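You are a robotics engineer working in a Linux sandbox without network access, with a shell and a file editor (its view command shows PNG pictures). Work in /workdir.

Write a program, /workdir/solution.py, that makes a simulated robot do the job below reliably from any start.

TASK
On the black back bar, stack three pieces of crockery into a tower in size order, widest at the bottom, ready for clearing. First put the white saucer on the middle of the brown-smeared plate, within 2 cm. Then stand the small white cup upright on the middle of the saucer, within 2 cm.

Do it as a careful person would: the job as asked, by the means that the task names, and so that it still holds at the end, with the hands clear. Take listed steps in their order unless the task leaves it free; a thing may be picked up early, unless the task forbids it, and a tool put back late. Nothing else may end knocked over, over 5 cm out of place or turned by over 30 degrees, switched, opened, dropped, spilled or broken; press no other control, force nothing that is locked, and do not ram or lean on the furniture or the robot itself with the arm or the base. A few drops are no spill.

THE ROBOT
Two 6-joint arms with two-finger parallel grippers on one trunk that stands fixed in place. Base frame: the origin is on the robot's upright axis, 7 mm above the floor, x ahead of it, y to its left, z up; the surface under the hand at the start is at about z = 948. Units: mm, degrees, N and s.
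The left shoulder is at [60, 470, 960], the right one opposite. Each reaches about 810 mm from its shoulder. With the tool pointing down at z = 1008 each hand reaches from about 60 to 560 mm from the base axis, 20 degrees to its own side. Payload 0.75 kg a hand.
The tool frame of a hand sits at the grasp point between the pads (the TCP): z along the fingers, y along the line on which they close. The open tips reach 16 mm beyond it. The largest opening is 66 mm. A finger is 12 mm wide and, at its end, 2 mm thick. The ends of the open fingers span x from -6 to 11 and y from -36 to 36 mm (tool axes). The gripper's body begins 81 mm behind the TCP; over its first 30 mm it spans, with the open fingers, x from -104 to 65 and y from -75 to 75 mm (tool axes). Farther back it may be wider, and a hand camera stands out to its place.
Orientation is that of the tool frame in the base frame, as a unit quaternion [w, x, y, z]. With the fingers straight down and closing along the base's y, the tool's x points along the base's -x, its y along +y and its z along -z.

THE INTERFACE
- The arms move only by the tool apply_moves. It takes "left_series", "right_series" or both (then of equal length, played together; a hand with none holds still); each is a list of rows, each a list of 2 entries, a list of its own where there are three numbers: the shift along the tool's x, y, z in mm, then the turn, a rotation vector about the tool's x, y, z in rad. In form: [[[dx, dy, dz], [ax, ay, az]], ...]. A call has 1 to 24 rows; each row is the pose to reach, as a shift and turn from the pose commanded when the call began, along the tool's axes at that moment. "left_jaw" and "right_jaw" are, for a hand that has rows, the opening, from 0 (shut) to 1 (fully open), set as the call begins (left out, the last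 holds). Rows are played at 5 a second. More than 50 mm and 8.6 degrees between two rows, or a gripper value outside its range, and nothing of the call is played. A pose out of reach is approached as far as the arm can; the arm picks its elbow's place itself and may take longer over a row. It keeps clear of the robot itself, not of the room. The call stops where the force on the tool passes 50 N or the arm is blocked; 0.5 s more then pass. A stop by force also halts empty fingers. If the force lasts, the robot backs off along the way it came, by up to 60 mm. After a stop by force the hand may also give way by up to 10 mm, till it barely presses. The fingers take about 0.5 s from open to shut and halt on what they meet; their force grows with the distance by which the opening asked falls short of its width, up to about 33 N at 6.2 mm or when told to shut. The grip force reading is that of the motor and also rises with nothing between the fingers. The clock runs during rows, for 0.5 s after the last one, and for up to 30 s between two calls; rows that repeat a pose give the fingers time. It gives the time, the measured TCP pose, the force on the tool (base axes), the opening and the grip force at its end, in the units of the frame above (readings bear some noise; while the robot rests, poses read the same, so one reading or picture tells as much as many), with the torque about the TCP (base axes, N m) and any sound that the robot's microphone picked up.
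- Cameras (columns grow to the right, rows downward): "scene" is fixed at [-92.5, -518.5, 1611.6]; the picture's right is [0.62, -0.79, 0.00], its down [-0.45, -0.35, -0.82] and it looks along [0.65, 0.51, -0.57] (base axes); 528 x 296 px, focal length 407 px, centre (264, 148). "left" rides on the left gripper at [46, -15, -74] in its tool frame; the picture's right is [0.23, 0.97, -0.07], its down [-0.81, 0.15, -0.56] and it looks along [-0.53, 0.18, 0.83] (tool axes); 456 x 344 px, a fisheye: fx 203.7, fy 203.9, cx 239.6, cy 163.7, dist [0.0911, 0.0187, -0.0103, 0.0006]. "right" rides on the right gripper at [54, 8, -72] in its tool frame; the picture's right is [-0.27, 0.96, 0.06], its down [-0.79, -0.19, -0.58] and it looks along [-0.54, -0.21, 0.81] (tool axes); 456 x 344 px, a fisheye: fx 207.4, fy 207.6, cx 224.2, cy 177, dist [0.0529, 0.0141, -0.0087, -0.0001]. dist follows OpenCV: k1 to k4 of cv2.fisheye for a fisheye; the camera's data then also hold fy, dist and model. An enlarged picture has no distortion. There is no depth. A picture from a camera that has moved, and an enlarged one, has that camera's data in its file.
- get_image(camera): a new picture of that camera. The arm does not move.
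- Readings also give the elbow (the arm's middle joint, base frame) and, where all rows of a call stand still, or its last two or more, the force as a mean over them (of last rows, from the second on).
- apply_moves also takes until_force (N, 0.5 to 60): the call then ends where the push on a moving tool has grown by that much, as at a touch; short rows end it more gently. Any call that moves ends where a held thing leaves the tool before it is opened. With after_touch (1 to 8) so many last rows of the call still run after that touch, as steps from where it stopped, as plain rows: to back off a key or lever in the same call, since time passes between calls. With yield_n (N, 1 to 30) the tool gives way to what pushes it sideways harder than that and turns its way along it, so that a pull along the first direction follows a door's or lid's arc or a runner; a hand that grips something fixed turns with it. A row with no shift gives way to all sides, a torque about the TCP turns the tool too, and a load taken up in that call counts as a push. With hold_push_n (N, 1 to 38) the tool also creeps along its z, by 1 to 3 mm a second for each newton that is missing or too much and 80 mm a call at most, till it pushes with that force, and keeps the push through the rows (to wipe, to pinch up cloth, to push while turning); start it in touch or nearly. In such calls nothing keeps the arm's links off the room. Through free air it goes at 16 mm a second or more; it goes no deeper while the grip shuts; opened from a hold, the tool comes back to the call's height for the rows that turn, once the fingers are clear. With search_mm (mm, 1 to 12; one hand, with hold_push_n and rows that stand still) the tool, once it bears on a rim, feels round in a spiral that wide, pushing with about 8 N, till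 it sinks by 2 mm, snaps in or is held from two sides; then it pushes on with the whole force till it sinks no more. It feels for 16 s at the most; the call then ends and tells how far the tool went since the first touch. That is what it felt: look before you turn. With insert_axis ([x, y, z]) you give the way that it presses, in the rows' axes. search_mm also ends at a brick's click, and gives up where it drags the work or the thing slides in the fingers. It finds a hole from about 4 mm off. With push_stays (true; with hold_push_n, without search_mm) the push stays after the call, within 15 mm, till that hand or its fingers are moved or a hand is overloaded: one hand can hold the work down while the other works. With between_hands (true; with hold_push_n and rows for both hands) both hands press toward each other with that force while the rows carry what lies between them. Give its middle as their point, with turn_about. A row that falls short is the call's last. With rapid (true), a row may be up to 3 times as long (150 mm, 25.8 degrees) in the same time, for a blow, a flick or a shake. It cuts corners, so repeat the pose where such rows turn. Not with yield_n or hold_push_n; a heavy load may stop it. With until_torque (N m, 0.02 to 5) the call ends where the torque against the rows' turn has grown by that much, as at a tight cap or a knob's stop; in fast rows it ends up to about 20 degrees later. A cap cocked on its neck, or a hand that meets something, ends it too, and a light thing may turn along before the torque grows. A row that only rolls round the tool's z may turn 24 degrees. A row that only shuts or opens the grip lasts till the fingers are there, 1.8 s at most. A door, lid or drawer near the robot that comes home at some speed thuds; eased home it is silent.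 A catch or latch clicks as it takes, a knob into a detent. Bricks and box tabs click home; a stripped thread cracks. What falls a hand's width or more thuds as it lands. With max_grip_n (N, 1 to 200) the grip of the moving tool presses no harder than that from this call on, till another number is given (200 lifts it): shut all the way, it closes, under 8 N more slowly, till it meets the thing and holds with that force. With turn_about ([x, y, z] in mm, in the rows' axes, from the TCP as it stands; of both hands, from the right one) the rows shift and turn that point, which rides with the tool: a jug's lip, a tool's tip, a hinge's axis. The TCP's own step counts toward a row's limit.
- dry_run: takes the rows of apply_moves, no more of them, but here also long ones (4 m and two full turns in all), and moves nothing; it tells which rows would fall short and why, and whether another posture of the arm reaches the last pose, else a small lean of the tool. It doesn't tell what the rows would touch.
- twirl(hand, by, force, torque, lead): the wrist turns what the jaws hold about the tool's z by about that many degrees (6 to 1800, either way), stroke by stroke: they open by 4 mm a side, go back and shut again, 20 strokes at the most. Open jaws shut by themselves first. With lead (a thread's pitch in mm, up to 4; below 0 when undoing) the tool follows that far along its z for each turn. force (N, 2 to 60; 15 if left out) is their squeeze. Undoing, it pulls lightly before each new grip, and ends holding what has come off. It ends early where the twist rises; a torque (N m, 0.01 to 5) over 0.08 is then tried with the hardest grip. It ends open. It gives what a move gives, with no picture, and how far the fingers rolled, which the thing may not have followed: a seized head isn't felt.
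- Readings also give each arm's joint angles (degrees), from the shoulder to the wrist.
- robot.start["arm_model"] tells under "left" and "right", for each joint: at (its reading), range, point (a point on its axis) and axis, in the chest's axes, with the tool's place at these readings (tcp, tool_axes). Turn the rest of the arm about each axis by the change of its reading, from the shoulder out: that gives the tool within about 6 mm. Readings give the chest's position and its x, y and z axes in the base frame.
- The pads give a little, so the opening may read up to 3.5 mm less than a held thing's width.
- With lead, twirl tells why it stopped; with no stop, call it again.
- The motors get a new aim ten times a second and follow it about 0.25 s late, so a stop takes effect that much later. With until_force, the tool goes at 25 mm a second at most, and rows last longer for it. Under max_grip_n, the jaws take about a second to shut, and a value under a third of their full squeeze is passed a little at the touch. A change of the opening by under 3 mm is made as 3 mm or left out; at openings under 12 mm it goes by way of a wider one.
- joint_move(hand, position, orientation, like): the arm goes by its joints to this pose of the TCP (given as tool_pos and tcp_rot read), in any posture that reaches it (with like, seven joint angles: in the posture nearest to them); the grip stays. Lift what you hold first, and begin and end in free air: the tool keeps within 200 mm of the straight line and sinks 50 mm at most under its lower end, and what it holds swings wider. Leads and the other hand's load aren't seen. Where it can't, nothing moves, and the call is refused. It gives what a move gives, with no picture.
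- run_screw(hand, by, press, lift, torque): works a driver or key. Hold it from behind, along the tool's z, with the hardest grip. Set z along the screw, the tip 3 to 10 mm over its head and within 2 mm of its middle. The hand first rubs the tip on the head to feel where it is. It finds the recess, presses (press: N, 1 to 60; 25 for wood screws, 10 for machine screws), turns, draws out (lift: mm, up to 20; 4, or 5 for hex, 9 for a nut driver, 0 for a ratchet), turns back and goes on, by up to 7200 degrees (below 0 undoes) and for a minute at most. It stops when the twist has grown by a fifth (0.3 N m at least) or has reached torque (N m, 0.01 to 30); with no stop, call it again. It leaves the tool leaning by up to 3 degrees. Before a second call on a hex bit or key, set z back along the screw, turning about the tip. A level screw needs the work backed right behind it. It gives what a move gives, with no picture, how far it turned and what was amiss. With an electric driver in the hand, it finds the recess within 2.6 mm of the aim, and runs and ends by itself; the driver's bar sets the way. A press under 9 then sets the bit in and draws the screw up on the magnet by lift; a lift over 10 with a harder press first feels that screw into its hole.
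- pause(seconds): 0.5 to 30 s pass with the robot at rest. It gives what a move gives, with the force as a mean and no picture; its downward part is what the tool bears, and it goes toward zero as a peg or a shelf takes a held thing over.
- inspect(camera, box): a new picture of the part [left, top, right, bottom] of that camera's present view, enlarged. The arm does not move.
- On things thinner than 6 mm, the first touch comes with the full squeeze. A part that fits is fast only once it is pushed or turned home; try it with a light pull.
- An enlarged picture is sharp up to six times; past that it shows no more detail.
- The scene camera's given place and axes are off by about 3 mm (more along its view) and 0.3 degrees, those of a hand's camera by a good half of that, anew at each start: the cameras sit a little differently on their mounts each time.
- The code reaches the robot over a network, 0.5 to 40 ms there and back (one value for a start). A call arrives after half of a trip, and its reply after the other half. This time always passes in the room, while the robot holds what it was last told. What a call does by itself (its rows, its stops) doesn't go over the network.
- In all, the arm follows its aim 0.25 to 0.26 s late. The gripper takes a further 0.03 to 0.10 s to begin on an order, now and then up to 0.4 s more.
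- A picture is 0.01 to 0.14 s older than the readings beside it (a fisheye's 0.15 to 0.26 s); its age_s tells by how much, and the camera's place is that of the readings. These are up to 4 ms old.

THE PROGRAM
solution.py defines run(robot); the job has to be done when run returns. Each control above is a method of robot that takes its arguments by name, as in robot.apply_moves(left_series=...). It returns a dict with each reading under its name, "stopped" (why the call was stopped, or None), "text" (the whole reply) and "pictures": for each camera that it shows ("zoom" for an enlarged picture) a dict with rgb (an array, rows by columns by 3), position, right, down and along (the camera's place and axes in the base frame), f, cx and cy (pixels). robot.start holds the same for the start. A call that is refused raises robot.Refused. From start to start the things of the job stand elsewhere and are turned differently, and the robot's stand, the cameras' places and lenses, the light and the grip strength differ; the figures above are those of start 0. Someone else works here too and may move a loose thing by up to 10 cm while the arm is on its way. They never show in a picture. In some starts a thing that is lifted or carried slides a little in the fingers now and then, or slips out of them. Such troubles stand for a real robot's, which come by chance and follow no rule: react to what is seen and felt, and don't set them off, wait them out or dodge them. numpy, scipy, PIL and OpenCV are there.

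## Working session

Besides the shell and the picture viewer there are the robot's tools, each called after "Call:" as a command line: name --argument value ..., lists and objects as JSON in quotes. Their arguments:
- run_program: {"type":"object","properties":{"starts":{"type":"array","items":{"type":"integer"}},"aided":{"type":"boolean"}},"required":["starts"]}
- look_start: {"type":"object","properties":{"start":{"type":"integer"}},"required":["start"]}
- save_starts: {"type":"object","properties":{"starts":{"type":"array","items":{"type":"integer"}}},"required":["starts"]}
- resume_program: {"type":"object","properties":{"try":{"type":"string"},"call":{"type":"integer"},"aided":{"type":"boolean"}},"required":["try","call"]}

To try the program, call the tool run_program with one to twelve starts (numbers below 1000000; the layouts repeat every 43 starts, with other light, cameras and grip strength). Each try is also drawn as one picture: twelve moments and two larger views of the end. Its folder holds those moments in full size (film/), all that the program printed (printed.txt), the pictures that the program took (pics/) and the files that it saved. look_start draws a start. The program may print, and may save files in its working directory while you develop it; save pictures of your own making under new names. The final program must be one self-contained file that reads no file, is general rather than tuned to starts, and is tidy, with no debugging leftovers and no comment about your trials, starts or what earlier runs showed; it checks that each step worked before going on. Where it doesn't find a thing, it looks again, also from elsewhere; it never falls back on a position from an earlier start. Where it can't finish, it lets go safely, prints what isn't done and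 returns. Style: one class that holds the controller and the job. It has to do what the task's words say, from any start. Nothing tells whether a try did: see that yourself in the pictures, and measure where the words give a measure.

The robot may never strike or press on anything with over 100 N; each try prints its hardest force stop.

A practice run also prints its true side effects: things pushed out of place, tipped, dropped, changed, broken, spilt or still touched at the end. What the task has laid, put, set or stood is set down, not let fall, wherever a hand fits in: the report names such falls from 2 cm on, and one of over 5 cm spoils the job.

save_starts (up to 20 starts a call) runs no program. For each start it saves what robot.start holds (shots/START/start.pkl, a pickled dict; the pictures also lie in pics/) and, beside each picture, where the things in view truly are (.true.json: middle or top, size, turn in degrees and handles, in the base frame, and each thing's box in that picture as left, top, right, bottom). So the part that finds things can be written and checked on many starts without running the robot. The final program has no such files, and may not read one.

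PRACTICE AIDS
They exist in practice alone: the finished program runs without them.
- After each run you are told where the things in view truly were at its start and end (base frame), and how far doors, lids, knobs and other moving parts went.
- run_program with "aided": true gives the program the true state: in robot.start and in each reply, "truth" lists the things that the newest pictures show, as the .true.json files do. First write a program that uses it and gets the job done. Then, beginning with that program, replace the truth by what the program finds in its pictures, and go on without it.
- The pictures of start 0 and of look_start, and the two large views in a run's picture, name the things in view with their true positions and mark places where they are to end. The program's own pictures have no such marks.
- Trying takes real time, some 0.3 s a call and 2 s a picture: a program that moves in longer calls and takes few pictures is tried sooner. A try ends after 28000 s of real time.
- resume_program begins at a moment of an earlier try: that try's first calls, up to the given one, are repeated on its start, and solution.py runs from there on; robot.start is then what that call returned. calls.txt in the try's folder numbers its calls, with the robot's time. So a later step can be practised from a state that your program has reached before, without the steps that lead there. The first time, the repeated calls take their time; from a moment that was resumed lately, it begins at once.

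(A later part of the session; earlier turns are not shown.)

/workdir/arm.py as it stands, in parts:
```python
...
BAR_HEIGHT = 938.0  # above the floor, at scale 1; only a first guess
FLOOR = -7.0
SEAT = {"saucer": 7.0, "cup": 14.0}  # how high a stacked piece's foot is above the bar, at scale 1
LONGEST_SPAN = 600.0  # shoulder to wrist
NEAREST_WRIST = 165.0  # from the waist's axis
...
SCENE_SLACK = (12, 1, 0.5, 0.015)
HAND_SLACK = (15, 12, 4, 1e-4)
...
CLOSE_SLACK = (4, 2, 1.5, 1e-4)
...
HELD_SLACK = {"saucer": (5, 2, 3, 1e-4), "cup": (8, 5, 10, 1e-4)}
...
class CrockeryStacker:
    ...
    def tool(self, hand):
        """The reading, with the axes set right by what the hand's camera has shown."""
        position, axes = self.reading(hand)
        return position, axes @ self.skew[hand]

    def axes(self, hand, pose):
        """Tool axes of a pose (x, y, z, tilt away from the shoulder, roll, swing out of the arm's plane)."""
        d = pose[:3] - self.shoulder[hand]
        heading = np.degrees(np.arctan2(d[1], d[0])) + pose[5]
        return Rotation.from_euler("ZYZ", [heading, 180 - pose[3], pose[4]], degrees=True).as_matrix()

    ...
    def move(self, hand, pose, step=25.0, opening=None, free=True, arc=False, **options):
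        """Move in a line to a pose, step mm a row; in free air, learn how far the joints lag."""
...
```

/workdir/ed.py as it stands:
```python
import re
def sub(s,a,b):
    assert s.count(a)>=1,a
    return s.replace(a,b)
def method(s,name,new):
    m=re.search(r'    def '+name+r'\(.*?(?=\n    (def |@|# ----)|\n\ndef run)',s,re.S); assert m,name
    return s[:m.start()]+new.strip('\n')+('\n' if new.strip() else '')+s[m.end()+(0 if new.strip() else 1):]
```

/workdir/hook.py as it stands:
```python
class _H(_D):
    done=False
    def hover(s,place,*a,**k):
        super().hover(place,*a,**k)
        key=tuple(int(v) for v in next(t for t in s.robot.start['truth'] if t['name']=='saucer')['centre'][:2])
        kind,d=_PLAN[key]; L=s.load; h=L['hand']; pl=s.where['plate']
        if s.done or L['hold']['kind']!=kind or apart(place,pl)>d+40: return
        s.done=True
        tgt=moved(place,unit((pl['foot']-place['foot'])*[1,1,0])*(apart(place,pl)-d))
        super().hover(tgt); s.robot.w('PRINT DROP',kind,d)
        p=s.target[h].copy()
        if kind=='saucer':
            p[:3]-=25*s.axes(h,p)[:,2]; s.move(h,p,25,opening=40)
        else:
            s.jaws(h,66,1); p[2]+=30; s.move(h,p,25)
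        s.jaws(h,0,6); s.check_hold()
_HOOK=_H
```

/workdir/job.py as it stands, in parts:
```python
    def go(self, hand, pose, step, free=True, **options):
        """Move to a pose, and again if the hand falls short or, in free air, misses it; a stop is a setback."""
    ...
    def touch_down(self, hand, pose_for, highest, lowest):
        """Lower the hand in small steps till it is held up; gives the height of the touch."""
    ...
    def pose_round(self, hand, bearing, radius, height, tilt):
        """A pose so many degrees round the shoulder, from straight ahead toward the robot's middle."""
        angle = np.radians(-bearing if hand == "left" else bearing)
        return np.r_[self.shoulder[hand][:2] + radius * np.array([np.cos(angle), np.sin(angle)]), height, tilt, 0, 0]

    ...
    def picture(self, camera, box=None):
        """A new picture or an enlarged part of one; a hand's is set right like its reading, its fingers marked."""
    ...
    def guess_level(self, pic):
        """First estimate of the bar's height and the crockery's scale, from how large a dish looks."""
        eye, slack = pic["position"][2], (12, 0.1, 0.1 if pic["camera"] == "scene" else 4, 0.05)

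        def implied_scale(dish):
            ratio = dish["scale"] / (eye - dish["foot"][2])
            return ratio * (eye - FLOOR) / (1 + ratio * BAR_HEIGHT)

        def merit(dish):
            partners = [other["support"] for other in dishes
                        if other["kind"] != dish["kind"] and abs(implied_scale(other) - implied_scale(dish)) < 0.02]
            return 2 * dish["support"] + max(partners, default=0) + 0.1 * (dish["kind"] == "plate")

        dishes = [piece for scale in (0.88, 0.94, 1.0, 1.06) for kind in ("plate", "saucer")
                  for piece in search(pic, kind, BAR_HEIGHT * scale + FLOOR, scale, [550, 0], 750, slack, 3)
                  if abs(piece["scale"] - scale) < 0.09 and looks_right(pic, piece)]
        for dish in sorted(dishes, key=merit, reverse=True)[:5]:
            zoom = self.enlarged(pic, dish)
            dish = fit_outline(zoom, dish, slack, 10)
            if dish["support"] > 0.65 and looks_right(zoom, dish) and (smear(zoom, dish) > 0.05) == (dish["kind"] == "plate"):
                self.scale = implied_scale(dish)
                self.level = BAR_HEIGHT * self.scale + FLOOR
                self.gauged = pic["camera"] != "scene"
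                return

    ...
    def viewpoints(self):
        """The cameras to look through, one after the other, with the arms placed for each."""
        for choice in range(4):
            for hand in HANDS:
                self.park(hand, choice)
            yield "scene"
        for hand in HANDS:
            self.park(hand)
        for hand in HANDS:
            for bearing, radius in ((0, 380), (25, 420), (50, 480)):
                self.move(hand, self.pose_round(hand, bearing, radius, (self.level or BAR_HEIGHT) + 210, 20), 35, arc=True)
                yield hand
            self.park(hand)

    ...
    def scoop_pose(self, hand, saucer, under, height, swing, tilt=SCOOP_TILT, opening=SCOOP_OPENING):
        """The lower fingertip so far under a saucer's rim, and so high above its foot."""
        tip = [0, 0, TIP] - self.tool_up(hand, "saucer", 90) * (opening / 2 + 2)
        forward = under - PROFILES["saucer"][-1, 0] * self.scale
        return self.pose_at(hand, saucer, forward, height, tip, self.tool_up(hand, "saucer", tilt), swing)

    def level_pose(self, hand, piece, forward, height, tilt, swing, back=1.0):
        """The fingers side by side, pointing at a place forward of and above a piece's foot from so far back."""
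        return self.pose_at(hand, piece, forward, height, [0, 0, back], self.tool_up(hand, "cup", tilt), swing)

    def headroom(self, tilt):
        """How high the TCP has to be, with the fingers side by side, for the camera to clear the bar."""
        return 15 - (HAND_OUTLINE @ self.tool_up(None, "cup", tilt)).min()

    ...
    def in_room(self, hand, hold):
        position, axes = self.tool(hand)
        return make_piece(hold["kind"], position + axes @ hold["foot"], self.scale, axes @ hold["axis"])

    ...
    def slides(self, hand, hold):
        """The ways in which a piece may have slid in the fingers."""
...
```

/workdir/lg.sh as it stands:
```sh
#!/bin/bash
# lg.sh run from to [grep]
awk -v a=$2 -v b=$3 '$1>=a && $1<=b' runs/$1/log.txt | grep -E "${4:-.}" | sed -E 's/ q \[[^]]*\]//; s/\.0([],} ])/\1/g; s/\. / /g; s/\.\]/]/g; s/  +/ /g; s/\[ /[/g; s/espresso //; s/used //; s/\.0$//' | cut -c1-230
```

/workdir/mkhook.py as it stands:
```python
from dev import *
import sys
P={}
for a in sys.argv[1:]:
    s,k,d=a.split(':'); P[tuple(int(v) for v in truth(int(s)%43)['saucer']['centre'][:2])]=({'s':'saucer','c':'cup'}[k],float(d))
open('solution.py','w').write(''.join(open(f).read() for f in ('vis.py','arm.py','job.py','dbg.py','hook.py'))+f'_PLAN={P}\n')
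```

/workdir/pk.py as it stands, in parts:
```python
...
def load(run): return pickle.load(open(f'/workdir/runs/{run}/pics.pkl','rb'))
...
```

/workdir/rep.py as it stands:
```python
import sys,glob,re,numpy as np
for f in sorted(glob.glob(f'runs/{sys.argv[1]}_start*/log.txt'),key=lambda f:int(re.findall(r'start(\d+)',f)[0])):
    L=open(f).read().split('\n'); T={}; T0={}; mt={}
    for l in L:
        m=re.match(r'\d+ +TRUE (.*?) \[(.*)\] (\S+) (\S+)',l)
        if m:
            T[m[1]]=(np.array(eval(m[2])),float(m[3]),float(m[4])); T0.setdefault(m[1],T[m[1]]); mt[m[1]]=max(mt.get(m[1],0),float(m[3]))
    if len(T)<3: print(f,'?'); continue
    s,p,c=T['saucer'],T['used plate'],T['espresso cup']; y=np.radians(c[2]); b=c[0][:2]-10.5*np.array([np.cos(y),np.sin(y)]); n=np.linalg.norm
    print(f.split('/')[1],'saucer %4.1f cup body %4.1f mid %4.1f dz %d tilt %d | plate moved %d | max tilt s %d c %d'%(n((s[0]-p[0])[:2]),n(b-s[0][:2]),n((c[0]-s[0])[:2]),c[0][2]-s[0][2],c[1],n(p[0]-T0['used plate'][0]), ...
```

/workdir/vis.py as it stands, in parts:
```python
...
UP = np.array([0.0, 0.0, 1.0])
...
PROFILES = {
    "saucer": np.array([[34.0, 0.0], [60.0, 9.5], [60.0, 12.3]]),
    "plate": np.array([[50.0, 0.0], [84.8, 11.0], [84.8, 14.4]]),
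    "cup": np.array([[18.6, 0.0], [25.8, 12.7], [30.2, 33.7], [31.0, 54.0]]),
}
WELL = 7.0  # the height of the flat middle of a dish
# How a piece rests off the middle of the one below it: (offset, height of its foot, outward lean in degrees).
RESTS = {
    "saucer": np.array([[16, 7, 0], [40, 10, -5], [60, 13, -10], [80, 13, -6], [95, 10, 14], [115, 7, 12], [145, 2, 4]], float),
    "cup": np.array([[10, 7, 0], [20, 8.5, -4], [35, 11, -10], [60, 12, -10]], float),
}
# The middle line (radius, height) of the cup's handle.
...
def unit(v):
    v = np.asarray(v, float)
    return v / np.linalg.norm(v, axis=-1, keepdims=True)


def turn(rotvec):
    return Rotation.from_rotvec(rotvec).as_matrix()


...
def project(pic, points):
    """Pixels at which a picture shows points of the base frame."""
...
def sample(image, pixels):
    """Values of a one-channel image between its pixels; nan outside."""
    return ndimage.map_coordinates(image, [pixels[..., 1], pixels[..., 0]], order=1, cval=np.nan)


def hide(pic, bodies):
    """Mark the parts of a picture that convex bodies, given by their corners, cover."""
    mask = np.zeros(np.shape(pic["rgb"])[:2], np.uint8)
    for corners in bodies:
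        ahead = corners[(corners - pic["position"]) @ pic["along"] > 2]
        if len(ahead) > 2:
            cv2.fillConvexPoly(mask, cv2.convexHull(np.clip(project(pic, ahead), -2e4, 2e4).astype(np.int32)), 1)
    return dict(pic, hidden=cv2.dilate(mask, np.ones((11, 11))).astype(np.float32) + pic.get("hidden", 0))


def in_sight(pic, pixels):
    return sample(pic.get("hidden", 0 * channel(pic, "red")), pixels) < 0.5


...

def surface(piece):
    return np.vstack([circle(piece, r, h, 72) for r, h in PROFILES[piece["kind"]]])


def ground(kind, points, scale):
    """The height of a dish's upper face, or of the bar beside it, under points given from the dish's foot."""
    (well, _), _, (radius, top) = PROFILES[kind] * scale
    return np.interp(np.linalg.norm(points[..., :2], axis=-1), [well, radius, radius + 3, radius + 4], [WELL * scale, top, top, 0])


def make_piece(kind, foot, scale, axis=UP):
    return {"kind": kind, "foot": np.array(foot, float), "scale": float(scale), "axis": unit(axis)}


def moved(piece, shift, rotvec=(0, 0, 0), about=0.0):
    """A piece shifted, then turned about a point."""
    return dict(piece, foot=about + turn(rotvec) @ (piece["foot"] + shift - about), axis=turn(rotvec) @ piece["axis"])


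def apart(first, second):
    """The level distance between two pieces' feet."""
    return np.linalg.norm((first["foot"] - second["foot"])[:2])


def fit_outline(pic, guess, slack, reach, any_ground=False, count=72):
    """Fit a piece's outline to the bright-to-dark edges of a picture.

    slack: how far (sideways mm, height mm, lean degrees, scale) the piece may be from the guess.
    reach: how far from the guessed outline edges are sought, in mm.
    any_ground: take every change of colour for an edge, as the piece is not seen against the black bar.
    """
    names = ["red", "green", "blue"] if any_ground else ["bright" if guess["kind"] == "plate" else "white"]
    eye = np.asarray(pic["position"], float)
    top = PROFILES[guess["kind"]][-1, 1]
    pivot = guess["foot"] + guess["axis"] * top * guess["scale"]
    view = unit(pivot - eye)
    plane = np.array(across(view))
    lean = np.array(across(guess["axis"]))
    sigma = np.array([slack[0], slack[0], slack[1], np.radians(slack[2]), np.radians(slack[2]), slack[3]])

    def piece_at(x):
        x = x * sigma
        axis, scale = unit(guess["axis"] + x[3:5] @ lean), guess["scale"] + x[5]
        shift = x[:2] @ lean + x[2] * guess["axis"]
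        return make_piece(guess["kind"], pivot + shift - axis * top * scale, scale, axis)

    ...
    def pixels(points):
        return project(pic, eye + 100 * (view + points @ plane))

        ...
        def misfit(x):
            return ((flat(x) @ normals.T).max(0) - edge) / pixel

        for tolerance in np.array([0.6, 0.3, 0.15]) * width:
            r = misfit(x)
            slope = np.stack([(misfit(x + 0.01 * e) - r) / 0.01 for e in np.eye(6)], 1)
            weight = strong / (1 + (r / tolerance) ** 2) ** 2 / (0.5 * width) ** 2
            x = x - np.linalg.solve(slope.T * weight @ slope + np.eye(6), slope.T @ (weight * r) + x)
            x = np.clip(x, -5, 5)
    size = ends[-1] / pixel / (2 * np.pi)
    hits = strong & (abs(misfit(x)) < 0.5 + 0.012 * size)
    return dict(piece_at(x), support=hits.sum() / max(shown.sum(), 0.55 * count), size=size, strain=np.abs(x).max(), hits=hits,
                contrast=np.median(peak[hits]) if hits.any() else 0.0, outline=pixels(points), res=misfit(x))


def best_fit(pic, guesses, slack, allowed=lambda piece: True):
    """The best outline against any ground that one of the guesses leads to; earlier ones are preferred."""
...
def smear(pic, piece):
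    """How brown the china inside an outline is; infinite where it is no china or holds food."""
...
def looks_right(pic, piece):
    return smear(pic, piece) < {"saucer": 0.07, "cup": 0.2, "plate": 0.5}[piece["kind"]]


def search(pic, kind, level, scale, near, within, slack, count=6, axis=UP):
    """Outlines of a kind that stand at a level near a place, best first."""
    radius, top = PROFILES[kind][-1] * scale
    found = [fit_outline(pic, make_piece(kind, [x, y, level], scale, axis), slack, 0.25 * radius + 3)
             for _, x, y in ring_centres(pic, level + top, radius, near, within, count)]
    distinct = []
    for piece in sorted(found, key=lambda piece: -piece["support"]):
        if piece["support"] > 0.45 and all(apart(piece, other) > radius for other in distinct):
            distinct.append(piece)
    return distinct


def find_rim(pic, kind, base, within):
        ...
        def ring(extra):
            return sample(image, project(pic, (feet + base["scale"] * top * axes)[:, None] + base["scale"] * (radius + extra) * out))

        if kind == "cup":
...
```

```bash
cd /workdir && python3 - <<'E'
from ed import *
s=open('vis.py').read()
s='''"""Stack the saucer on the smeared plate, and the cup on the saucer.

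The scene camera finds the pieces and checks the tower after each step; a hand's camera guides each grip,
watches the load and finds the plate again before the load is set down. Units are mm and degrees.
A piece is a dict of its kind, the middle of its foot, its axis and its scale.
"""
'''+s
s=sub(s,'''    "saucer": np.array([[16, 7, 0], [40, 10, -5], [60, 13, -10], [80, 13, -6], [95, 10, 14], [115, 7, 12], [145, 2, 4]], float),
    "cup": np.array([[10, 7, 0], [20, 8.5, -4], [35, 11, -10], [60, 12, -10]], float),
''','''    "saucer": np.array([[16, 7, 0], [40, 10, -5], [60, 13, -10], [80, 13, -6], [95, 10, 14], [115, 7, 12], [145, 2, 4]]),
    "cup": np.array([[10, 7, 0], [20, 8.5, -4], [35, 11, -10], [60, 12, -10]]),
'''.replace('[95, 10, 14], [115','[95, 10, 14],\n                        [115'))
s=sub(s,'''            cv2.fillConvexPoly(mask, cv2.convexHull(np.clip(project(pic, ahead), -2e4, 2e4).astype(np.int32)), 1)
''','''            cv2.fillConvexPoly(mask, cv2.convexHull(np.clip(project(pic, ahead), -2e4, 2e4).astype(np.int32)), 1)
''')
s=sub(s,'def fit_outline(pic, guess, slack, reach, any_ground=False, count=72):','def fit_outline(pic, guess, slack, reach, any_ground=False):')
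s=sub(s,'''as the piece is not seen against the black bar.
    """
''','''as the piece is not seen against the black bar.
    The result also has support, the share of its outline that lies on edges, and strain, the slack that it took.
    """
    count = 72
''')
s=sub(s,'''    return dict(piece_at(x), support=hits.sum() / max(shown.sum(), 0.55 * count), size=size, strain=np.abs(x).max(), hits=hits,
                contrast=np.median(peak[hits]) if hits.any() else 0.0, outline=pixels(points), res=misfit(x))
''','''    return dict(piece_at(x), support=hits.sum() / max(shown.sum(), 0.55 * count), strain=np.abs(x).max())
''')
s=sub(s,'slack, count=6, axis=UP):','slack, count=6):')
s=sub(s,'make_piece(kind, [x, y, level], scale, axis)','make_piece(kind, [x, y, level], scale)')
s=sub(s,'''            return sample(image, project(pic, (feet + base["scale"] * top * axes)[:, None] + base["scale"] * (radius + extra) * out))
''','''            points = feet[:, None] + base["scale"] * (top * axes[:, None] + (radius + extra) * out)
            return sample(image, project(pic, points))
''')
s=sub(s,'''    return np.interp(np.linalg.norm(points[..., :2], axis=-1), [well, radius, radius + 3, radius + 4], [WELL * scale, top, top, 0])
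''','''    out = np.linalg.norm(points[..., :2], axis=-1)
    return np.interp(out, [well, radius, radius + 3, radius + 4], [WELL * scale, top, top, 0])
''')
s=sub(s,'''def in_sight(pic, pixels):
''','''def in_sight(pic, pixels):
    """Whether pixels lie in the picture and are not marked as covered."""
''')
s=sub(s,'''def surface(piece):
''','''def surface(piece):
    """Points on a piece's outside, without a cup's handle."""
''')
open('vis.py','w').write(s)
E
cat vis.py arm.py job.py > final.py; awk 'length>120{print FILENAME":"FNR": "$0}' vis.py arm.py job.py; python3 -m pyflakes final.py 2>&1 | head
```

```text
job.py:103:             if dish["support"] > 0.65 and looks_right(zoom, dish) and (smear(zoom, dish) > 0.05) == (dish["kind"] == "plate"):
job.py:125:         near, within, slack = ([550, 0], 750, SCENE_SLACK) if pic["camera"] == "scene" else (pic["position"], 400, HAND_SLACK)
job.py:168:                 self.move(hand, self.pose_round(hand, bearing, radius, (self.level or BAR_HEIGHT) + 210, 20), 35, arc=True)
job.py:193:                 found[kind] = dict(piece, foot=found["plate"]["foot"] + tower[kind], axis=piece["axis"] - plate["axis"] + UP)
job.py:230:         seen = best_fit(self.picture(hand), [moved(piece, side * shift) for shift in (0, -4, 4, -8, 8, -12, 12)], CLOSE_SLACK)
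job.py:290:         return moved(place, turn(UP * np.radians(heading)) @ [forward, -inward if load["hand"] == "left" else inward, 0])
job.py:313:         return [other for name, other in self.where.items() if name != kind and not (place and apart(other, place) < 40)]
job.py:325:             poses = [self.level_pose(hand, piece, *stage, tilt, swing) for stage in ((0, max(30, self.headroom(tilt))), (-52, 42))]
job.py:362:             roomy = all(apart(spot, other) > radius + PROFILES[other["kind"]][-1, 0] + 35 for other in self.bystanders(kind))
job.py:429:             return np.linalg.norm(np.cross(piece["foot"] - [0, 0, TIP], piece["axis"])) < PROFILES[kind][-1, 0] * self.scale
job.py:434:             slid = best_fit(pic, [self.in_room(hand, guess) for guess in self.slides(hand, hold)], HELD_SLACK[kind], in_fingers)
job.py:449:             rim = rim[np.argmin(np.linalg.norm(rim - self.tool(hand)[0], axis=1))] - saucer["foot"] + self.tower["saucer"]
job.py:451:         touch = self.touch_down(hand, lambda height: self.scoop_pose(hand, saucer, -9 - height / 2, height, swing), max(10, lowest + 8), lowest)
job.py:484:         return apart(piece, self.where["plate"]) - (PROFILES["plate"][-1, 0] + PROFILES[piece["kind"]][-1, 0]) * self.scale
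job.py:553:         self.go(hand, np.r_[position + 8 * UP - 48 * unit(axes[:, 2] * [1, 1, 0]), self.target[hand][3:]], 4, free=False)
python3.13: No module named pyflakes
```

```bash
cd /workdir && python3 - <<'E'
from ed import *
import re
s=open('vis.py').read()
s=sub(s,'WELL = 7.0','RADIUS = {kind: profile[-1, 0] for kind, profile in PROFILES.items()}\nWELL = 7.0')
open('vis.py','w').write(s)
s=open('job.py').read()
s=re.sub(r'PROFILES\[((?:[^\[\]]|\["kind"\])+)\]\[-1, 0\]',r'RADIUS[\1]',s)
s=sub(s,'''            if dish["support"] > 0.65 and looks_right(zoom, dish) and (smear(zoom, dish) > 0.05) == (dish["kind"] == "plate"):
''','''            smeared = smear(zoom, dish) > 0.05
            if dish["support"] > 0.65 and looks_right(zoom, dish) and smeared == (dish["kind"] == "plate"):
''')
s=sub(s,'''        near, within, slack = ([550, 0], 750, SCENE_SLACK) if pic["camera"] == "scene" else (pic["position"], 400, HAND_SLACK)
        for piece in search(pic, kind, self.level, self.scale, near, within, slack, 12)[:4]:
''','''        area, slack = (WORK_AREA, SCENE_SLACK) if pic["camera"] == "scene" else ((pic["position"], 400), HAND_SLACK)
        for piece in search(pic, kind, self.level, self.scale, *area, slack, 12)[:4]:
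''')
s=sub(s,'scale, [550, 0], 750, slack, 3)','scale, *WORK_AREA, slack, 3)')
s=sub(s,'''            for bearing, radius in ((0, 380), (25, 420), (50, 480)):
                self.move(hand, self.pose_round(hand, bearing, radius, (self.level or BAR_HEIGHT) + 210, 20), 35, arc=True)
''','''            for bearing, radius in ((0, 380), (25, 420), (50, 480)):
                pose = self.pose_round(hand, bearing, radius, (self.level or BAR_HEIGHT) + 210, 20)
                self.move(hand, pose, 35, arc=True)
''')
s=sub(s,'''                found[kind] = dict(piece, foot=found["plate"]["foot"] + tower[kind], axis=piece["axis"] - plate["axis"] + UP)
''','''                found[kind] = dict(piece, foot=found["plate"]["foot"] + tower[kind],
                                   axis=piece["axis"] - plate["axis"] + UP)
''')
s=sub(s,'''        seen = best_fit(self.picture(hand), [moved(piece, side * shift) for shift in (0, -4, 4, -8, 8, -12, 12)], CLOSE_SLACK)
''','''        guesses = [moved(piece, side * shift) for shift in (0, -4, 4, -8, 8, -12, 12)]
        seen = best_fit(self.picture(hand), guesses, CLOSE_SLACK)
''')
s=sub(s,'''        return moved(place, turn(UP * np.radians(heading)) @ [forward, -inward if load["hand"] == "left" else inward, 0])
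''','''        leftward = -inward if load["hand"] == "left" else inward
        return moved(place, turn(UP * np.radians(heading)) @ [forward, leftward, 0])
''')
s=sub(s,'''        return [other for name, other in self.where.items() if name != kind and not (place and apart(other, place) < 40)]
''','''        return [other for name, other in self.where.items()
                if name != kind and not (place and apart(other, place) < 40)]
''')
s=sub(s,'''            poses = [self.level_pose(hand, piece, *stage, tilt, swing) for stage in ((0, max(30, self.headroom(tilt))), (-52, 42))]
''','''            stages = (0, max(30, self.headroom(tilt))), (-52, 42)
            poses = [self.level_pose(hand, piece, *stage, tilt, swing) for stage in stages]
''')
s=sub(s,'''            slid = best_fit(pic, [self.in_room(hand, guess) for guess in self.slides(hand, hold)], HELD_SLACK[kind], in_fingers)
''','''            guesses = [self.in_room(hand, guess) for guess in self.slides(hand, hold)]
            slid = best_fit(pic, guesses, HELD_SLACK[kind], in_fingers)
''')
s=sub(s,'''            rim = rim[np.argmin(np.linalg.norm(rim - self.tool(hand)[0], axis=1))] - saucer["foot"] + self.tower["saucer"]
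''','''            rim = rim[np.argmin(np.linalg.norm(rim - self.tool(hand)[0], axis=1))]
            rim += self.tower["saucer"] - saucer["foot"]
''')
s=sub(s,'''        touch = self.touch_down(hand, lambda height: self.scoop_pose(hand, saucer, -9 - height / 2, height, swing), max(10, lowest + 8), lowest)
''','''        touch = self.touch_down(hand, lambda height: self.scoop_pose(hand, saucer, -9 - height / 2, height, swing),
                                max(10, lowest + 8), lowest)
''')
s=sub(s,'''        self.go(hand, np.r_[position + 8 * UP - 48 * unit(axes[:, 2] * [1, 1, 0]), self.target[hand][3:]], 4, free=False)
''','''        position += 8 * UP - 48 * unit(axes[:, 2] * [1, 1, 0])
        self.go(hand, np.r_[position, self.target[hand][3:]], 4, free=False)
''')
open('job.py','w').write(s)
s=open('arm.py').read()
s=sub(s,'FLOOR = -7.0\n','FLOOR = -7.0\nWORK_AREA = (550.0, 0.0), 750.0  # its middle, and how far from that pieces are sought\n')
open('arm.py','w').write(s)
E
awk 'length>120{print FILENAME":"FNR": "$0}' vis.py arm.py job.py; grep -n "RADIUS" job.py | head -20
python3 - <<'E'
s=open('/workdir/hook.py').read()
s=s.replace("kind,d=_PLAN[key];","kind,d=_PLAN.get(key,('x',0));")
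open('/workdir/hook.py','w').write(s)
E
python3 mkhook.py 38:s:122 17:c:84 && python3 -c "import solution"
```

```text
264:        forward = under - RADIUS["saucer"] * self.scale
362:        radius = RADIUS[kind]
369:            roomy = all(apart(spot, other) > radius + RADIUS[other["kind"]] + 35 for other in self.bystanders(kind))
436:            return np.linalg.norm(np.cross(piece["foot"] - [0, 0, TIP], piece["axis"])) < RADIUS[kind] * self.scale
456:            rim = circle(saucer, RADIUS["saucer"], 0)
494:        return apart(piece, self.where["plate"]) - (RADIUS["plate"] + RADIUS[piece["kind"]]) * self.scale
```

Call:
run_program --starts '[38,17,53,76,48,49,50,54,55,59,61,62]' --aided true

```text
start 38: the program ran to its end; ended at 293 s after 228 calls; force stops 0; side effects: none; picture: runs/019_start38/film.png
truly, at the start (base frame, mm): saucer middle [547.0, 169.0, 920.0], turned -88.0 degrees; used plate top [381.0, -15.0, 921.0], turned -99.0 degrees; espresso cup middle [670.0, -75.0, 940.0], turned 1.0 degrees; used plate middle [381.0, -15.0, 921.0], turned 81.0 degrees; chicken pie middle [387.0, 1003.0, 939.0], turned 5.0 degrees; pie plate middle [387.0, 1003.0, 921.0], turned 5.0 degrees; sausage roll middle [689.0, 832.0, 935.0], turned 5.0 degrees; sausage roll middle [682.0, 924.0, 935.0], turned 5.0 degrees
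truly, at the end (base frame, mm): saucer middle [388.0, -23.0, 927.0], turned -104.0 degrees; used plate top [382.0, -16.0, 921.0], turned -99.0 degrees; espresso cup middle [396.0, -20.0, 954.0], turned 21.0 degrees
truly, parts that move: roll drawer slides from 0 (shut) to 361 (open) mm: 0 at the start, 0 to 0 on the way, 0 at the end
Looking again: the saucer sagged in the fingers and was put down for a new grip.
Looking again: the saucer is not in the fingers.
Looking again: the saucer is not where it was.

start 17: the program ran to its end; ended at 279 s after 219 calls; force stops 0; side effects: cup tipped; picture: runs/019_start17/film.png
truly, at the start (base frame, mm): saucer middle [432.0, -81.0, 889.0], turned -31.0 degrees; used plate top [490.0, -265.0, 889.0], turned 89.0 degrees; espresso cup middle [615.0, -417.0, 908.0], turned 6.0 degrees; chicken pie middle [508.0, 540.0, 907.0], turned -16.0 degrees; pie plate middle [508.0, 540.0, 890.0], turned -16.0 degrees; used plate middle [490.0, -265.0, 890.0], turned -91.0 degrees
truly, at the end (base frame, mm): saucer middle [500.0, -264.0, 895.0], turned -47.0 degrees; used plate top [490.0, -265.0, 889.0], turned 90.0 degrees; espresso cup middle [540.0, -359.0, 903.0], turned 9.0 degrees; used plate middle [490.0, -265.0, 890.0], turned -90.0 degrees
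truly, parts that move: roll drawer slides from 0 (shut) to 343 (open) mm: 0 at the start, 0 to 0 on the way, 0 at the end; microwave time dial turns from 0 (shut) to 330 (open) degrees: -0 at the start, -0 to -0 on the way, -0 at the end; microwave start button slides from 0 (shut) to 2 (open) mm: -0 at the start, -0 to -0 on the way, -0 at the end
Looking again: the cup is not in the fingers.
Looking again: cannot see the cup.
Looking again: cannot see the cup.
Not done: the cup is not seen on the middle of the saucer.

start 53: the program ran to its end; ended at 140 s after 123 calls; force stops 0; side effects: none; picture: runs/019_start53/film.png
truly, at the start (base frame, mm): saucer middle [360.0, 278.0, 930.0], turned 167.0 degrees; used plate top [486.0, -52.0, 931.0], turned 74.0 degrees; espresso cup middle [509.0, -288.0, 951.0], turned 23.0 degrees; used plate middle [486.0, -52.0, 931.0], turned -106.0 degrees; roll drawer middle [420.0, 110.0, 785.0], slid to 61.0 (shut 0.0, open 362.0)
truly, at the end (base frame, mm): saucer middle [487.0, -49.0, 937.0], turned 156.0 degrees; used plate top [486.0, -53.0, 931.0], turned 74.0 degrees; espresso cup middle [492.0, -43.0, 965.0], turned 45.0 degrees; chicken pie middle [402.0, 810.0, 949.0], turned 5.0 degrees; pie plate middle [402.0, 810.0, 931.0], turned 5.0 degrees; used plate middle [486.0, -53.0, 931.0], turned -106.0 degrees
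truly, parts that move: roll drawer slides from 0 (shut) to 362 (open) mm: 61 at the start, 61 to 61 on the way, 61 at the end

start 76: the program ran to its end; ended at 176 s after 147 calls; force stops 0; side effects: none; picture: runs/019_start76/film.png
truly, at the start (base frame, mm): saucer middle [409.0, 133.0, 870.0], turned 93.0 degrees; used plate top [356.0, -218.0, 871.0], turned 0.0 degrees; espresso cup middle [488.0, -361.0, 889.0], turned -1.0 degrees; used plate middle [356.0, -218.0, 871.0], turned 180.0 degrees; roll drawer middle [467.0, 40.0, 736.0], slid to 0.0 (shut 0.0, open 336.0)
truly, at the end (base frame, mm): saucer middle [358.0, -223.0, 877.0], turned 73.0 degrees; used plate top [355.0, -217.0, 871.0], turned 0.0 degrees; espresso cup middle [367.0, -218.0, 902.0], turned 24.0 degrees; used plate middle [355.0, -217.0, 871.0], turned 180.0 degrees; chicken pie middle [490.0, 689.0, 888.0], turned -3.0 degrees; pie plate middle [490.0, 689.0, 871.0], turned -3.0 degrees
truly, parts that move: roll drawer slides from 0 (shut) to 336 (open) mm: 0 at the start, 0 to 0 on the way, 0 at the end

start 48: the program ran to its end; ended at 144 s after 131 calls; force stops 0; side effects: none; picture: runs/019_start48/film.png
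truly, at the start (base frame, mm): saucer middle [638.0, 564.0, 963.0], turned 77.0 degrees; used plate top [602.0, 289.0, 964.0], turned 72.0 degrees; espresso cup middle [706.0, 123.0, 984.0], turned -13.0 degrees
truly, at the end (base frame, mm): saucer middle [598.0, 295.0, 970.0], turned 52.0 degrees; used plate top [602.0, 289.0, 964.0], turned 72.0 degrees; espresso cup middle [607.0, 300.0, 999.0], turned -1.0 degrees; roll drawer middle [455.0, 575.0, 812.0], slid to 63.3 (shut 0.0, open 376.0); spare till roll middle [468.0, 501.0, 798.0], turned 7.0 degrees; spare till roll middle [458.0, 586.0, 798.0], turned 7.0 degrees; used plate middle [602.0, 289.0, 964.0], turned -108.0 degrees; spare till roll middle [448.0, 671.0, 798.0], turned 7.0 degrees
truly, parts that move: roll drawer slides from 0 (shut) to 376 (open) mm: 63.3 at the start, 63.3 to 63.3 on the way, 63.3 at the end

start 49: the program ran to its end; ended at 163 s after 141 calls; force stops 0; side effects: none; picture: runs/019_start49/film.png
truly, at the start (base frame, mm): saucer middle [475.0, 264.0, 848.0], turned 137.0 degrees; used plate top [520.0, 19.0, 849.0], turned 22.0 degrees; espresso cup middle [370.0, -168.0, 867.0], turned -10.0 degrees; used plate middle [520.0, 19.0, 849.0], turned -158.0 degrees; roll drawer middle [445.0, 120.0, 717.0], slid to 39.2 (shut 0.0, open 327.0); sponge middle [664.0, 281.0, 858.0]
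truly, at the end (base frame, mm): saucer middle [529.0, 13.0, 855.0], turned 117.0 degrees; used plate top [519.0, 21.0, 849.0], turned 23.0 degrees; espresso cup middle [536.0, 15.0, 879.0], turned 4.0 degrees
truly, parts that move: roll drawer slides from 0 (shut) to 327 (open) mm: 39.2 at the start, 39.2 to 39.2 on the way, 39.2 at the end
Looking again: the cup is not where it was.

start 50: the program ran to its end; ended at 144 s after 127 calls; force stops 0; side effects: none; picture: runs/019_start50/film.png
truly, at the start (base frame, mm): saucer middle [421.0, 137.0, 926.0], turned 24.0 degrees; used plate top [523.0, -139.0, 927.0], turned 55.0 degrees; espresso cup middle [712.0, -130.0, 947.0], turned 6.0 degrees; used plate middle [523.0, -139.0, 927.0], turned -125.0 degrees; roll drawer middle [437.0, 237.0, 781.0], slid to 61.1 (shut 0.0, open 362.0)
truly, at the end (base frame, mm): saucer middle [529.0, -132.0, 933.0], turned -9.0 degrees; used plate top [522.0, -139.0, 927.0], turned 55.0 degrees; espresso cup middle [540.0, -130.0, 961.0], turned 14.0 degrees
truly, parts that move: roll drawer slides from 0 (shut) to 362 (open) mm: 61.1 at the start, 61.1 to 61.1 on the way, 61.1 at the end

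start 54: the program ran to its end; ended at 143 s after 124 calls; force stops 0; side effects: none; picture: runs/019_start54/film.png
truly, at the start (base frame, mm): saucer middle [501.0, 322.0, 882.0], turned 35.0 degrees; used plate top [414.0, 17.0, 883.0], turned 168.0 degrees; espresso cup middle [585.0, 16.0, 902.0], turned 2.0 degrees; used plate middle [414.0, 17.0, 883.0], turned -12.0 degrees; roll drawer middle [388.0, 172.0, 745.0], slid to 27.0 (shut 0.0, open 342.0)
truly, at the end (base frame, mm): saucer middle [419.0, 11.0, 889.0], turned 1.0 degrees; used plate top [414.0, 17.0, 883.0], turned 168.0 degrees; espresso cup middle [427.0, 11.0, 915.0], turned -8.0 degrees; chicken pie middle [379.0, 834.0, 900.0], turned 2.0 degrees
truly, parts that move: roll drawer slides from 0 (shut) to 342 (open) mm: 27 at the start, 27 to 27 on the way, 27 at the end

start 55: the program ran to its end; ended at 165 s after 143 calls; force stops 0; side effects: none; picture: runs/019_start55/film.png
truly, at the start (base frame, mm): saucer middle [419.0, 352.0, 841.0], turned -101.0 degrees; used plate top [457.0, 47.0, 841.0], turned -31.0 degrees; espresso cup middle [535.0, -210.0, 859.0], turned 8.0 degrees; used plate middle [457.0, 47.0, 842.0], turned 149.0 degrees; roll drawer middle [459.0, 145.0, 709.0], slid to 0.0 (shut 0.0, open 330.0); sponge middle [645.0, 318.0, 850.0]
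truly, at the end (base frame, mm): saucer middle [455.0, 53.0, 847.0], turned -119.0 degrees; used plate top [456.0, 51.0, 841.0], turned -31.0 degrees; espresso cup middle [461.0, 58.0, 872.0], turned 37.0 degrees
truly, parts that move: roll drawer slides from 0 (shut) to 330 (open) mm: 0 at the start, 0 to 0 on the way, 0 at the end
Looking again: the cup is not where it was.

start 59: the program ran to its end; ended at 152 s after 130 calls; force stops 0; side effects: none; picture: runs/019_start59/film.png
truly, at the start (base frame, mm): saucer middle [559.0, 148.0, 935.0], turned 78.0 degrees; used plate top [486.0, -60.0, 936.0], turned 33.0 degrees; espresso cup middle [706.0, -292.0, 955.0], turned 10.0 degrees; used plate middle [486.0, -60.0, 936.0], turned -147.0 degrees; chicken pie middle [500.0, 861.0, 954.0], turned -2.0 degrees; pie plate middle [500.0, 861.0, 936.0], turned -2.0 degrees
truly, at the end (base frame, mm): saucer middle [477.0, -51.0, 942.0], turned 61.0 degrees; used plate top [486.0, -60.0, 936.0], turned 33.0 degrees; espresso cup middle [483.0, -45.0, 970.0], turned 39.0 degrees
truly, parts that move: roll drawer slides from 0 (shut) to 364 (open) mm: 0 at the start, 0 to 0 on the way, 0 at the end

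start 61: the program ran to its end; ended at 151 s after 132 calls; force stops 0; side effects: none; picture: runs/019_start61/film.png
truly, at the start (base frame, mm): saucer middle [603.0, 350.0, 984.0], turned 101.0 degrees; used plate top [489.0, 98.0, 985.0], turned 166.0 degrees; espresso cup middle [615.0, -133.0, 1005.0], turned -11.0 degrees
truly, at the end (base frame, mm): saucer middle [492.0, 96.0, 991.0], turned 76.0 degrees; used plate top [485.0, 102.0, 985.0], turned 165.0 degrees; espresso cup middle [502.0, 100.0, 1020.0], turned 11.0 degrees
truly, parts that move: roll drawer slides from 0 (shut) to 379 (open) mm: 0 at the start, 0 to 0 on the way, 0 at the end

start 62: the program ran to its end; ended at 136 s after 117 calls; force stops 0; side effects: none; picture: runs/019_start62/film.png
truly, at the start (base frame, mm): saucer middle [440.0, 110.0, 840.0], turned -56.0 degrees; used plate top [421.0, -76.0, 841.0], turned -77.0 degrees; espresso cup middle [573.0, -191.0, 858.0], turned -10.0 degrees; used plate middle [421.0, -76.0, 841.0], turned 103.0 degrees; roll drawer middle [429.0, 121.0, 709.0], slid to 0.0 (shut 0.0, open 328.0); sponge middle [685.0, 249.0, 849.0]
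truly, at the end (base frame, mm): saucer middle [421.0, -74.0, 846.0], turned -71.0 degrees; used plate top [420.0, -75.0, 841.0], turned -77.0 degrees; espresso cup middle [431.0, -72.0, 871.0], turned 8.0 degrees; chicken pie middle [347.0, 749.0, 857.0], turned 6.0 degrees; pie plate middle [347.0, 749.0, 841.0], turned 6.0 degrees; used plate middle [420.0, -75.0, 841.0], turned 103.0 degrees
truly, parts that move: roll drawer slides from 0 (shut) to 328 (open) mm: 0 at the start, 0 to 0 on the way, 0 at the end
```

```bash
cd /workdir; python3 rep.py 019; ./lg.sh 019_start38 0 230 'PRINT|TEXT|SURVEY|PLAN|SLID|closely|TRUE' | head -70; for s in 49 55; do ./lg.sh 019_start$s 60 110 'PRINT|TEXT|SURVEY|PLAN|SLID|closely|TRUE|track'; done
```

```text
019_start17 saucer 10.0 cup body 101.1 mid 103.1 dz 8 tilt 78 | plate moved 0 | max tilt s 18 c 78 [10.  1.] [ 30. -97.] ['8787 PRINT DROP cup 84.0', '90 the cup is not in the fingers.', '134 cannot see the cup.', '177 cannot see the cup.', '219219 PRINT Not done: the cup is not seen on th']
019_start38 saucer  9.2 cup body  2.0 mid  8.5 dz 27 tilt 0 | plate moved 1 | max tilt s 20 c 3 [ 6. -7.] [-2. -1.] ['49 the saucer sagged in the fingers and was put', '8585 PRINT DROP saucer 122.0', '87 the saucer is not in the fingers.', '102 the saucer is not where it was.']
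019_start48 saucer  7.2 cup body  5.4 mid 10.3 dz 29 tilt 0 | plate moved 0 | max tilt s 17 c 2 [-4.  6.] [-1.  5.] []
019_start49 saucer 12.8 cup body  3.7 mid  7.3 dz 24 tilt 0 | plate moved 2 | max tilt s 17 c 2 [10. -8.] [-3.  1.] ['86 the cup is not where it was.']
019_start50 saucer  9.9 cup body  1.0 mid 11.2 dz 28 tilt 0 | plate moved 1 | max tilt s 18 c 10 [7. 7.] [ 1. -1.] []
019_start53 saucer  4.1 cup body  2.8 mid  7.8 dz 28 tilt 0 | plate moved 1 | max tilt s 18 c 4 [1. 4.] [-2. -1.] []
019_start54 saucer  7.8 cup body  2.8 mid  8.0 dz 26 tilt 0 | plate moved 0 | max tilt s 18 c 3 [ 5. -6.] [-2.  1.] []
019_start55 saucer  2.2 cup body  2.7 mid  7.8 dz 25 tilt 0 | plate moved 4 | max tilt s 18 c 7 [-1.  2.] [-2. -1.] ['85 the cup is not where it was.']
019_start59 saucer 12.7 cup body  2.2 mid  8.5 dz 28 tilt 0 | plate moved 0 | max tilt s 18 c 3 [-9.  9.] [-2. -1.] []
019_start61 saucer  9.2 cup body  2.0 mid 10.8 dz 29 tilt 0 | plate moved 5 | max tilt s 19 c 2 [ 7. -6.] [-0.  2.] []
019_start62 saucer  1.4 cup body  0.7 mid 10.2 dz 25 tilt 0 | plate moved 1 | max tilt s 18 c 2 [1. 1.] [-0.  1.] []
019_start76 saucer  6.7 cup body  0.9 mid 10.3 dz 25 tilt 0 | plate moved 1 | max tilt s 18 c 3 [ 3. -6.] [-1.  1.] []
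0 TRUE saucer [547, 169, 920] 0 -88
0 TRUE cup [670, -75, 940] 0 1
0 TRUE plate [381, -15, 921] 0 81
10 SURVEY level 909.7 scale 0.977 handle 0 {'plate': [375, -15, 910], 'cup': [653, -80, 909], 'saucer': [543, 166, 910]} {}
10 PLAN saucer {'hand': 'left', 'tilt': 65, 'swing': 0, 'effort': 0}
17 closely sup 1
27 TRUE saucer [552, 166, 920] 0 -88
28 TRUE saucer [557, 163, 923] 5 -88
29 TRUE saucer [553, 162, 930] 18 -89
30 TRUE saucer [554, 159, 937] 14 -88
32 TRUE saucer [540, 139, 934] 20 -83
33 hold [-7.5 6.5 62.1] [0.01 -1 -0.08] 0.88 SLID
34 TRUE saucer [541, 137, 929] 17 -83
35 TRUE saucer [541, 136, 929] 15 -82
36 TRUE saucer [542, 136, 928] 14 -82
37 TRUE saucer [542, 136, 927] 13 -82
38 TRUE saucer [543, 136, 927] 12 -82
39 TRUE saucer [542, 137, 923] 6 -81
40 TRUE saucer [542, 137, 920] 0 -81
49 PRINT Looking again: the saucer sagged in the fingers and was put down for a new grip.
57 SURVEY level 912.7 scale 0.973 handle 0 {'plate': [373, -12, 913], 'cup': [650, -76, 912], 'saucer': [534, 137, 913]} {}
57 PLAN saucer {'hand': 'left', 'tilt': 65, 'swing': 0, 'effort': 12}
64 closely sup 1
75 TRUE saucer [544, 136, 920] 0 -81
76 TRUE saucer [550, 132, 923] 6 -81
77 TRUE saucer [547, 132, 930] 18 -82
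78 TRUE saucer [545, 132, 943] 11 -81
80 TRUE saucer [521, 104, 953] 12 -85
82 TRUE saucer [497, 75, 952] 12 -88
84 TRUE saucer [472, 57, 956] 11 -91
85 PRINT DROP saucer 122
86 TRUE saucer [501, 69, 920] 0 -86
87 PRINT Looking again: the saucer is not in the fingers.
95 SURVEY level 912.7 scale 0.973 handle 0 {'plate': [372, -12, 913], 'cup': [650, -76, 912], 'saucer': [492, 70, 913]} {}
95 PLAN saucer {'hand': 'left', 'tilt': 65, 'swing': -22, 'effort': 17.6}
101 TRUE saucer [551, 134, 920] 0 -85
102 closely sup 0.19
102 PRINT Looking again: the saucer is not where it was.
110 SURVEY level 912.7 scale 0.973 handle 0 {'plate': [372, -12, 913], 'cup': [650, -76, 912], 'saucer': [544, 134, 913]} {}
110 PLAN saucer {'hand': 'left', 'tilt': 65, 'swing': 0, 'effort': 24}
117 closely sup 1
127 TRUE saucer [555, 132, 920] 0 -85
128 TRUE saucer [560, 129, 922] 5 -84
129 TRUE saucer [559, 132, 930] 18 -83
130 TRUE saucer [557, 131, 939] 12 -83
132 TRUE saucer [531, 103, 942] 12 -87
134 TRUE saucer [506, 74, 952] 12 -90
135 TRUE saucer [506, 74, 953] 12 -90
136 TRUE saucer [479, 44, 956] 11 -94
138 TRUE saucer [454, 21, 952] 12 -98
140 TRUE saucer [425, -2, 953] 12 -101
142 TRUE saucer [393, -27, 955] 12 -105
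144 TRUE saucer [362, -44, 953] 12 -108
147 TRUE saucer [384, -21, 956] 12 -105
149 TRUE saucer [383, -18, 948] 15 -106
151 TRUE saucer [383, -17, 939] 15 -105
152 TRUE saucer [383, -17, 938] 15 -105
153 TRUE saucer [383, -16, 936] 15 -105
154 TRUE saucer [383, -17, 935] 15 -105
155 TRUE saucer [383, -17, 935] 14 -105
156 TRUE saucer [383, -17, 931] 7 -105
157 TRUE saucer [388, -23, 927] 0 -104
163 TRUE plate [382, -16, 921] 0 81
172 SURVEY level 912.7 scale 0.973 handle 0 {'plate': [373, -13, 913], 'cup': [650, -76, 912], 'saucer': [379, -21, 920]} {'saucer': [7, -8, 7]}
172 PLAN cup {'hand': 'right', 'tilt': 55, 'swing': 0, 'effort': 3}
180 closely sup 0.89
184 TRUE cup [669, -73, 940] 0 1
185 TRUE cup [669, -74, 964] 1 1
186 TRUE cup [670, -75, 968] 0 0
188 TRUE cup [628, -67, 969] 0 3
60 TRUE saucer [527, 14, 865] 15 117
61 TRUE saucer [527, 14, 864] 14 117
62 TRUE saucer [527, 13, 864] 13 117
63 TRUE saucer [526, 14, 858] 7 118
64 TRUE saucer [530, 12, 855] 0 117
72 TRUE saucer [529, 13, 855] 0 117
72 TRUE plate [519, 21, 849] 0 -157
80 SURVEY level 840.8 scale 0.895 handle -10 {'plate': [526, 11, 841], 'cup': [366, -179, 840], 'saucer': [535, 4, 847]} {'saucer': [9, -7, 6]}
80 PLAN cup {'hand': 'right', 'tilt': 50, 'swing': -22, 'effort': 19.6}
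82 track cup [359 -161.9 845.7] skew [0 1.2 6.6] sup 0.96
84 track cup [353.8 -159.6 843.2] skew [-0 2.4 7.4] sup 0.99
85 TRUE cup [440, -239, 867] 0 -11
86 closely sup 0.06
86 PRINT Looking again: the cup is not where it was.
92 SURVEY level 840.8 scale 0.895 handle -10 {'plate': [526, 11, 841], 'cup': [438, -251, 840], 'saucer': [535, 4, 847]} {'saucer': [9, -7, 6]}
92 PLAN cup {'hand': 'right', 'tilt': 50, 'swing': 0, 'effort': 6.1513587113636845}
94 track cup [431.7 -236.6 844.4] skew [0 0.9 7.3] sup 0.94
96 track cup [428.6 -234.9 843.4] skew [-0.1 2 8.3] sup 0.99
98 closely sup 0.93
98 track close cup [426.6 -230.5 844 ] [0 0]
102 TRUE cup [440, -237, 867] 0 -10
103 TRUE cup [439, -239, 891] 0 -10
105 TRUE cup [451, -211, 892] 2 -7
107 TRUE cup [459, -182, 891] 2 -5
109 TRUE cup [468, -150, 892] 1 -3
61 TRUE saucer [456, 48, 863] 14 -117
62 TRUE saucer [453, 48, 859] 15 -118
63 TRUE saucer [453, 49, 859] 15 -118
64 TRUE saucer [453, 49, 855] 15 -118
65 TRUE saucer [454, 49, 855] 15 -117
66 TRUE saucer [454, 51, 852] 9 -117
67 TRUE saucer [456, 49, 847] 0 -120
68 TRUE saucer [456, 51, 847] 0 -120
68 TRUE plate [456, 50, 842] 0 148
69 TRUE saucer [456, 51, 847] 1 -120
69 TRUE plate [456, 50, 842] 1 148
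70 TRUE saucer [456, 51, 847] 0 -120
70 TRUE plate [456, 50, 842] 0 148
71 TRUE saucer [456, 52, 849] 3 -120
71 TRUE plate [456, 50, 844] 3 148
72 TRUE saucer [455, 53, 847] 0 -119
72 TRUE plate [456, 51, 842] 0 149
79 SURVEY level 838.8 scale 0.889 handle 10 {'plate': [448, 56, 839], 'cup': [517, -206, 838], 'saucer': [448, 58, 845]} {'saucer': [-1, 2, 6]}
79 PLAN cup {'hand': 'right', 'tilt': 50, 'swing': 0, 'effort': 2}
81 track cup [521.5 -212.5 832.5] skew [0 1 2] sup 0.97
83 track cup [523.3 -212.5 831.3] skew [-0 1.6 2.2] sup 0.99
84 TRUE cup [580, -248, 859] 0 6
85 closely sup 0.35
85 PRINT Looking again: the cup is not where it was.
91 SURVEY level 838.8 scale 0.889 handle 5 {'plate': [448, 56, 839], 'cup': [561, -243, 838], 'saucer': [448, 58, 845]} {'saucer': [-1, 2, 6]}
91 PLAN cup {'hand': 'right', 'tilt': 50, 'swing': 0, 'effort': 14}
93 track cup [567.3 -248.8 833.5] skew [0 0.6 1.7] sup 0.96
95 track cup [568.5 -249.7 831.5] skew [-0 1.3 1.7] sup 1
97 closely sup 0.64
97 track close cup [569.5 -249.5 831.4] [0 0]
102 TRUE cup [579, -249, 884] 0 6
104 TRUE cup [566, -214, 878] 7 9
105 hold [24.4 1.4 28.7] [-0.67 -0.03 -0.74] 0.98 SLID
106 TRUE cup [566, -212, 883] 1 11
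107 TRUE cup [566, -212, 884] 1 11
108 TRUE cup [551, -179, 887] 1 14
110 TRUE cup [534, -145, 886] 1 18
```

```bash
cd /workdir && ./lg.sh 019_start55 60 74; python3 - <<'E'
import glob,re,numpy as np
A=[]
for f in sorted(glob.glob('runs/01[3-9]_start*/log.txt')):
    L=open(f).read().split('\n')
    for i,l in enumerate(L):
        if 'closely sup' in l:
            n=int(l.split()[0]); mv=any('TRUE' in x and n-3<=int(x.split()[0])<=n for x in L[:i] if x)
            kind=[x for x in L[:i] if 'PLAN' in x][-1].split()[2]
            A.append((float(l.split()[-1]),mv,kind,f.split('/')[1],n))
print(sorted(a for a in A if a[1])); print(sorted(a for a in A if not a[1])[:14],len(A))
E
```

```text
60 hold [1.4 -1.8 59.1] [-0.03 -0.98 -0.22] 0.82 
61 TRUE saucer [456, 48, 863] 14 -117
61 mv l [445 113 885 62 -90 -22] e [0.3 -1.1 -0.8] F [-10 8 5] w 2.8
62 TRUE saucer [453, 48, 859] 15 -118
62 mv l [445 113 883 62 -90 -22] e [-1.5 -0.5 -2 ] F [3 -2 2] w 2.8
63 TRUE saucer [453, 49, 859] 15 -118
63 mv l [445 113 881 62 -90 -22] e [-1.7 -0.3 -0.3] F [4 -1 4] w 2.8
64 TRUE saucer [453, 49, 855] 15 -118
64 mv l [445 113 879 62 -90 -22] e [-1.6 0 -2.2] F [2 -2 5] w 2.8
65 TRUE saucer [454, 49, 855] 15 -117
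65 mv l [445 113 877 62 -90 -22] e [-1.1 0.1 -0.4] F [3 -1 5] w 2.8
65 touch 4.8
66 TRUE saucer [454, 51, 852] 9 -117
66 jaws 22 21.9
67 TRUE saucer [456, 49, 847] 0 -120
67 mv l [447 108 878 36 -90 -22] e [0.4 -0.5 1 ] F [-13 10 1] w 21.9
68 TRUE saucer [456, 51, 847] 0 -120
68 TRUE plate [456, 50, 842] 0 148
68 mv l [452 98 879 28 -90 -22] e [0.3 -0.7 0.8] F [-14 11 1] w 43.7
69 TRUE saucer [456, 51, 847] 1 -120
69 TRUE plate [456, 50, 842] 1 148
69 mv l [452 98 875 28 -90 -22] e [0.7 -1.8 3.8] F [8 -6 9] w 43
70 TRUE saucer [456, 51, 847] 0 -120
70 TRUE plate [456, 50, 842] 0 148
70 mv l [452 98 873 28 -90 -22] e [0.7 -1.9 5.8] F [7 -5 13] w 43.2
71 TRUE saucer [456, 52, 849] 3 -120
71 TRUE plate [456, 50, 844] 3 148
71 mv l [452 98 871 28 -90 -22] e [1 -1.7 7.2] F [5 -4 13] w 43.5
71 touch 15.1
72 TRUE saucer [455, 53, 847] 0 -119
72 TRUE plate [456, 51, 842] 0 149
72 mv l [451 99 881 28 -90 -22] e [0.2 0.1 0.9] F [-1 0 -8] w 43.7
73 mv l [443 115 889 28 -90 -22] e [-0.8 0.9 -1 ] F [16 -12 -3] w 43.7
74 mv l [438 126 911 28 -90 -22] e [-1.6 1.1 -0.4] F [13 -10 -4] w 43.7
[(0.06, True, 'cup', '019_start49', 86), (0.1, True, 'cup', '014_start30', 83), (0.19, True, 'saucer', '019_start38', 102), (0.23, True, 'cup', '015_start35', 51), (0.35, True, 'cup', '019_start55', 85)]
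[(0.33, False, 'cup', '015_start17', 100), (0.35, False, 'cup', '015_start17', 125), (0.4, False, 'cup', '015_start17', 113), (0.46, False, 'cup', '015_start37', 115), (0.47, False, 'cup', '015_start17', 137), (0.53, False, 'cup', '015_start17', 75), (0.53, False, 'cup', '019_start17', 75), (0.54, False, 'cup', '014_start43', 86), (0.56, False, 'cup', '014_start23', 75), (0.57, False, 'cup', '013_start45', 90), (0.57, False, 'cup', '014_start43', 104), (0.57, False, 'cup', '015_start35', 63), (0.57, False, 'cup', '019_start62', 76), (0.58, False, 'cup', '015_start39', 131)] 140
```

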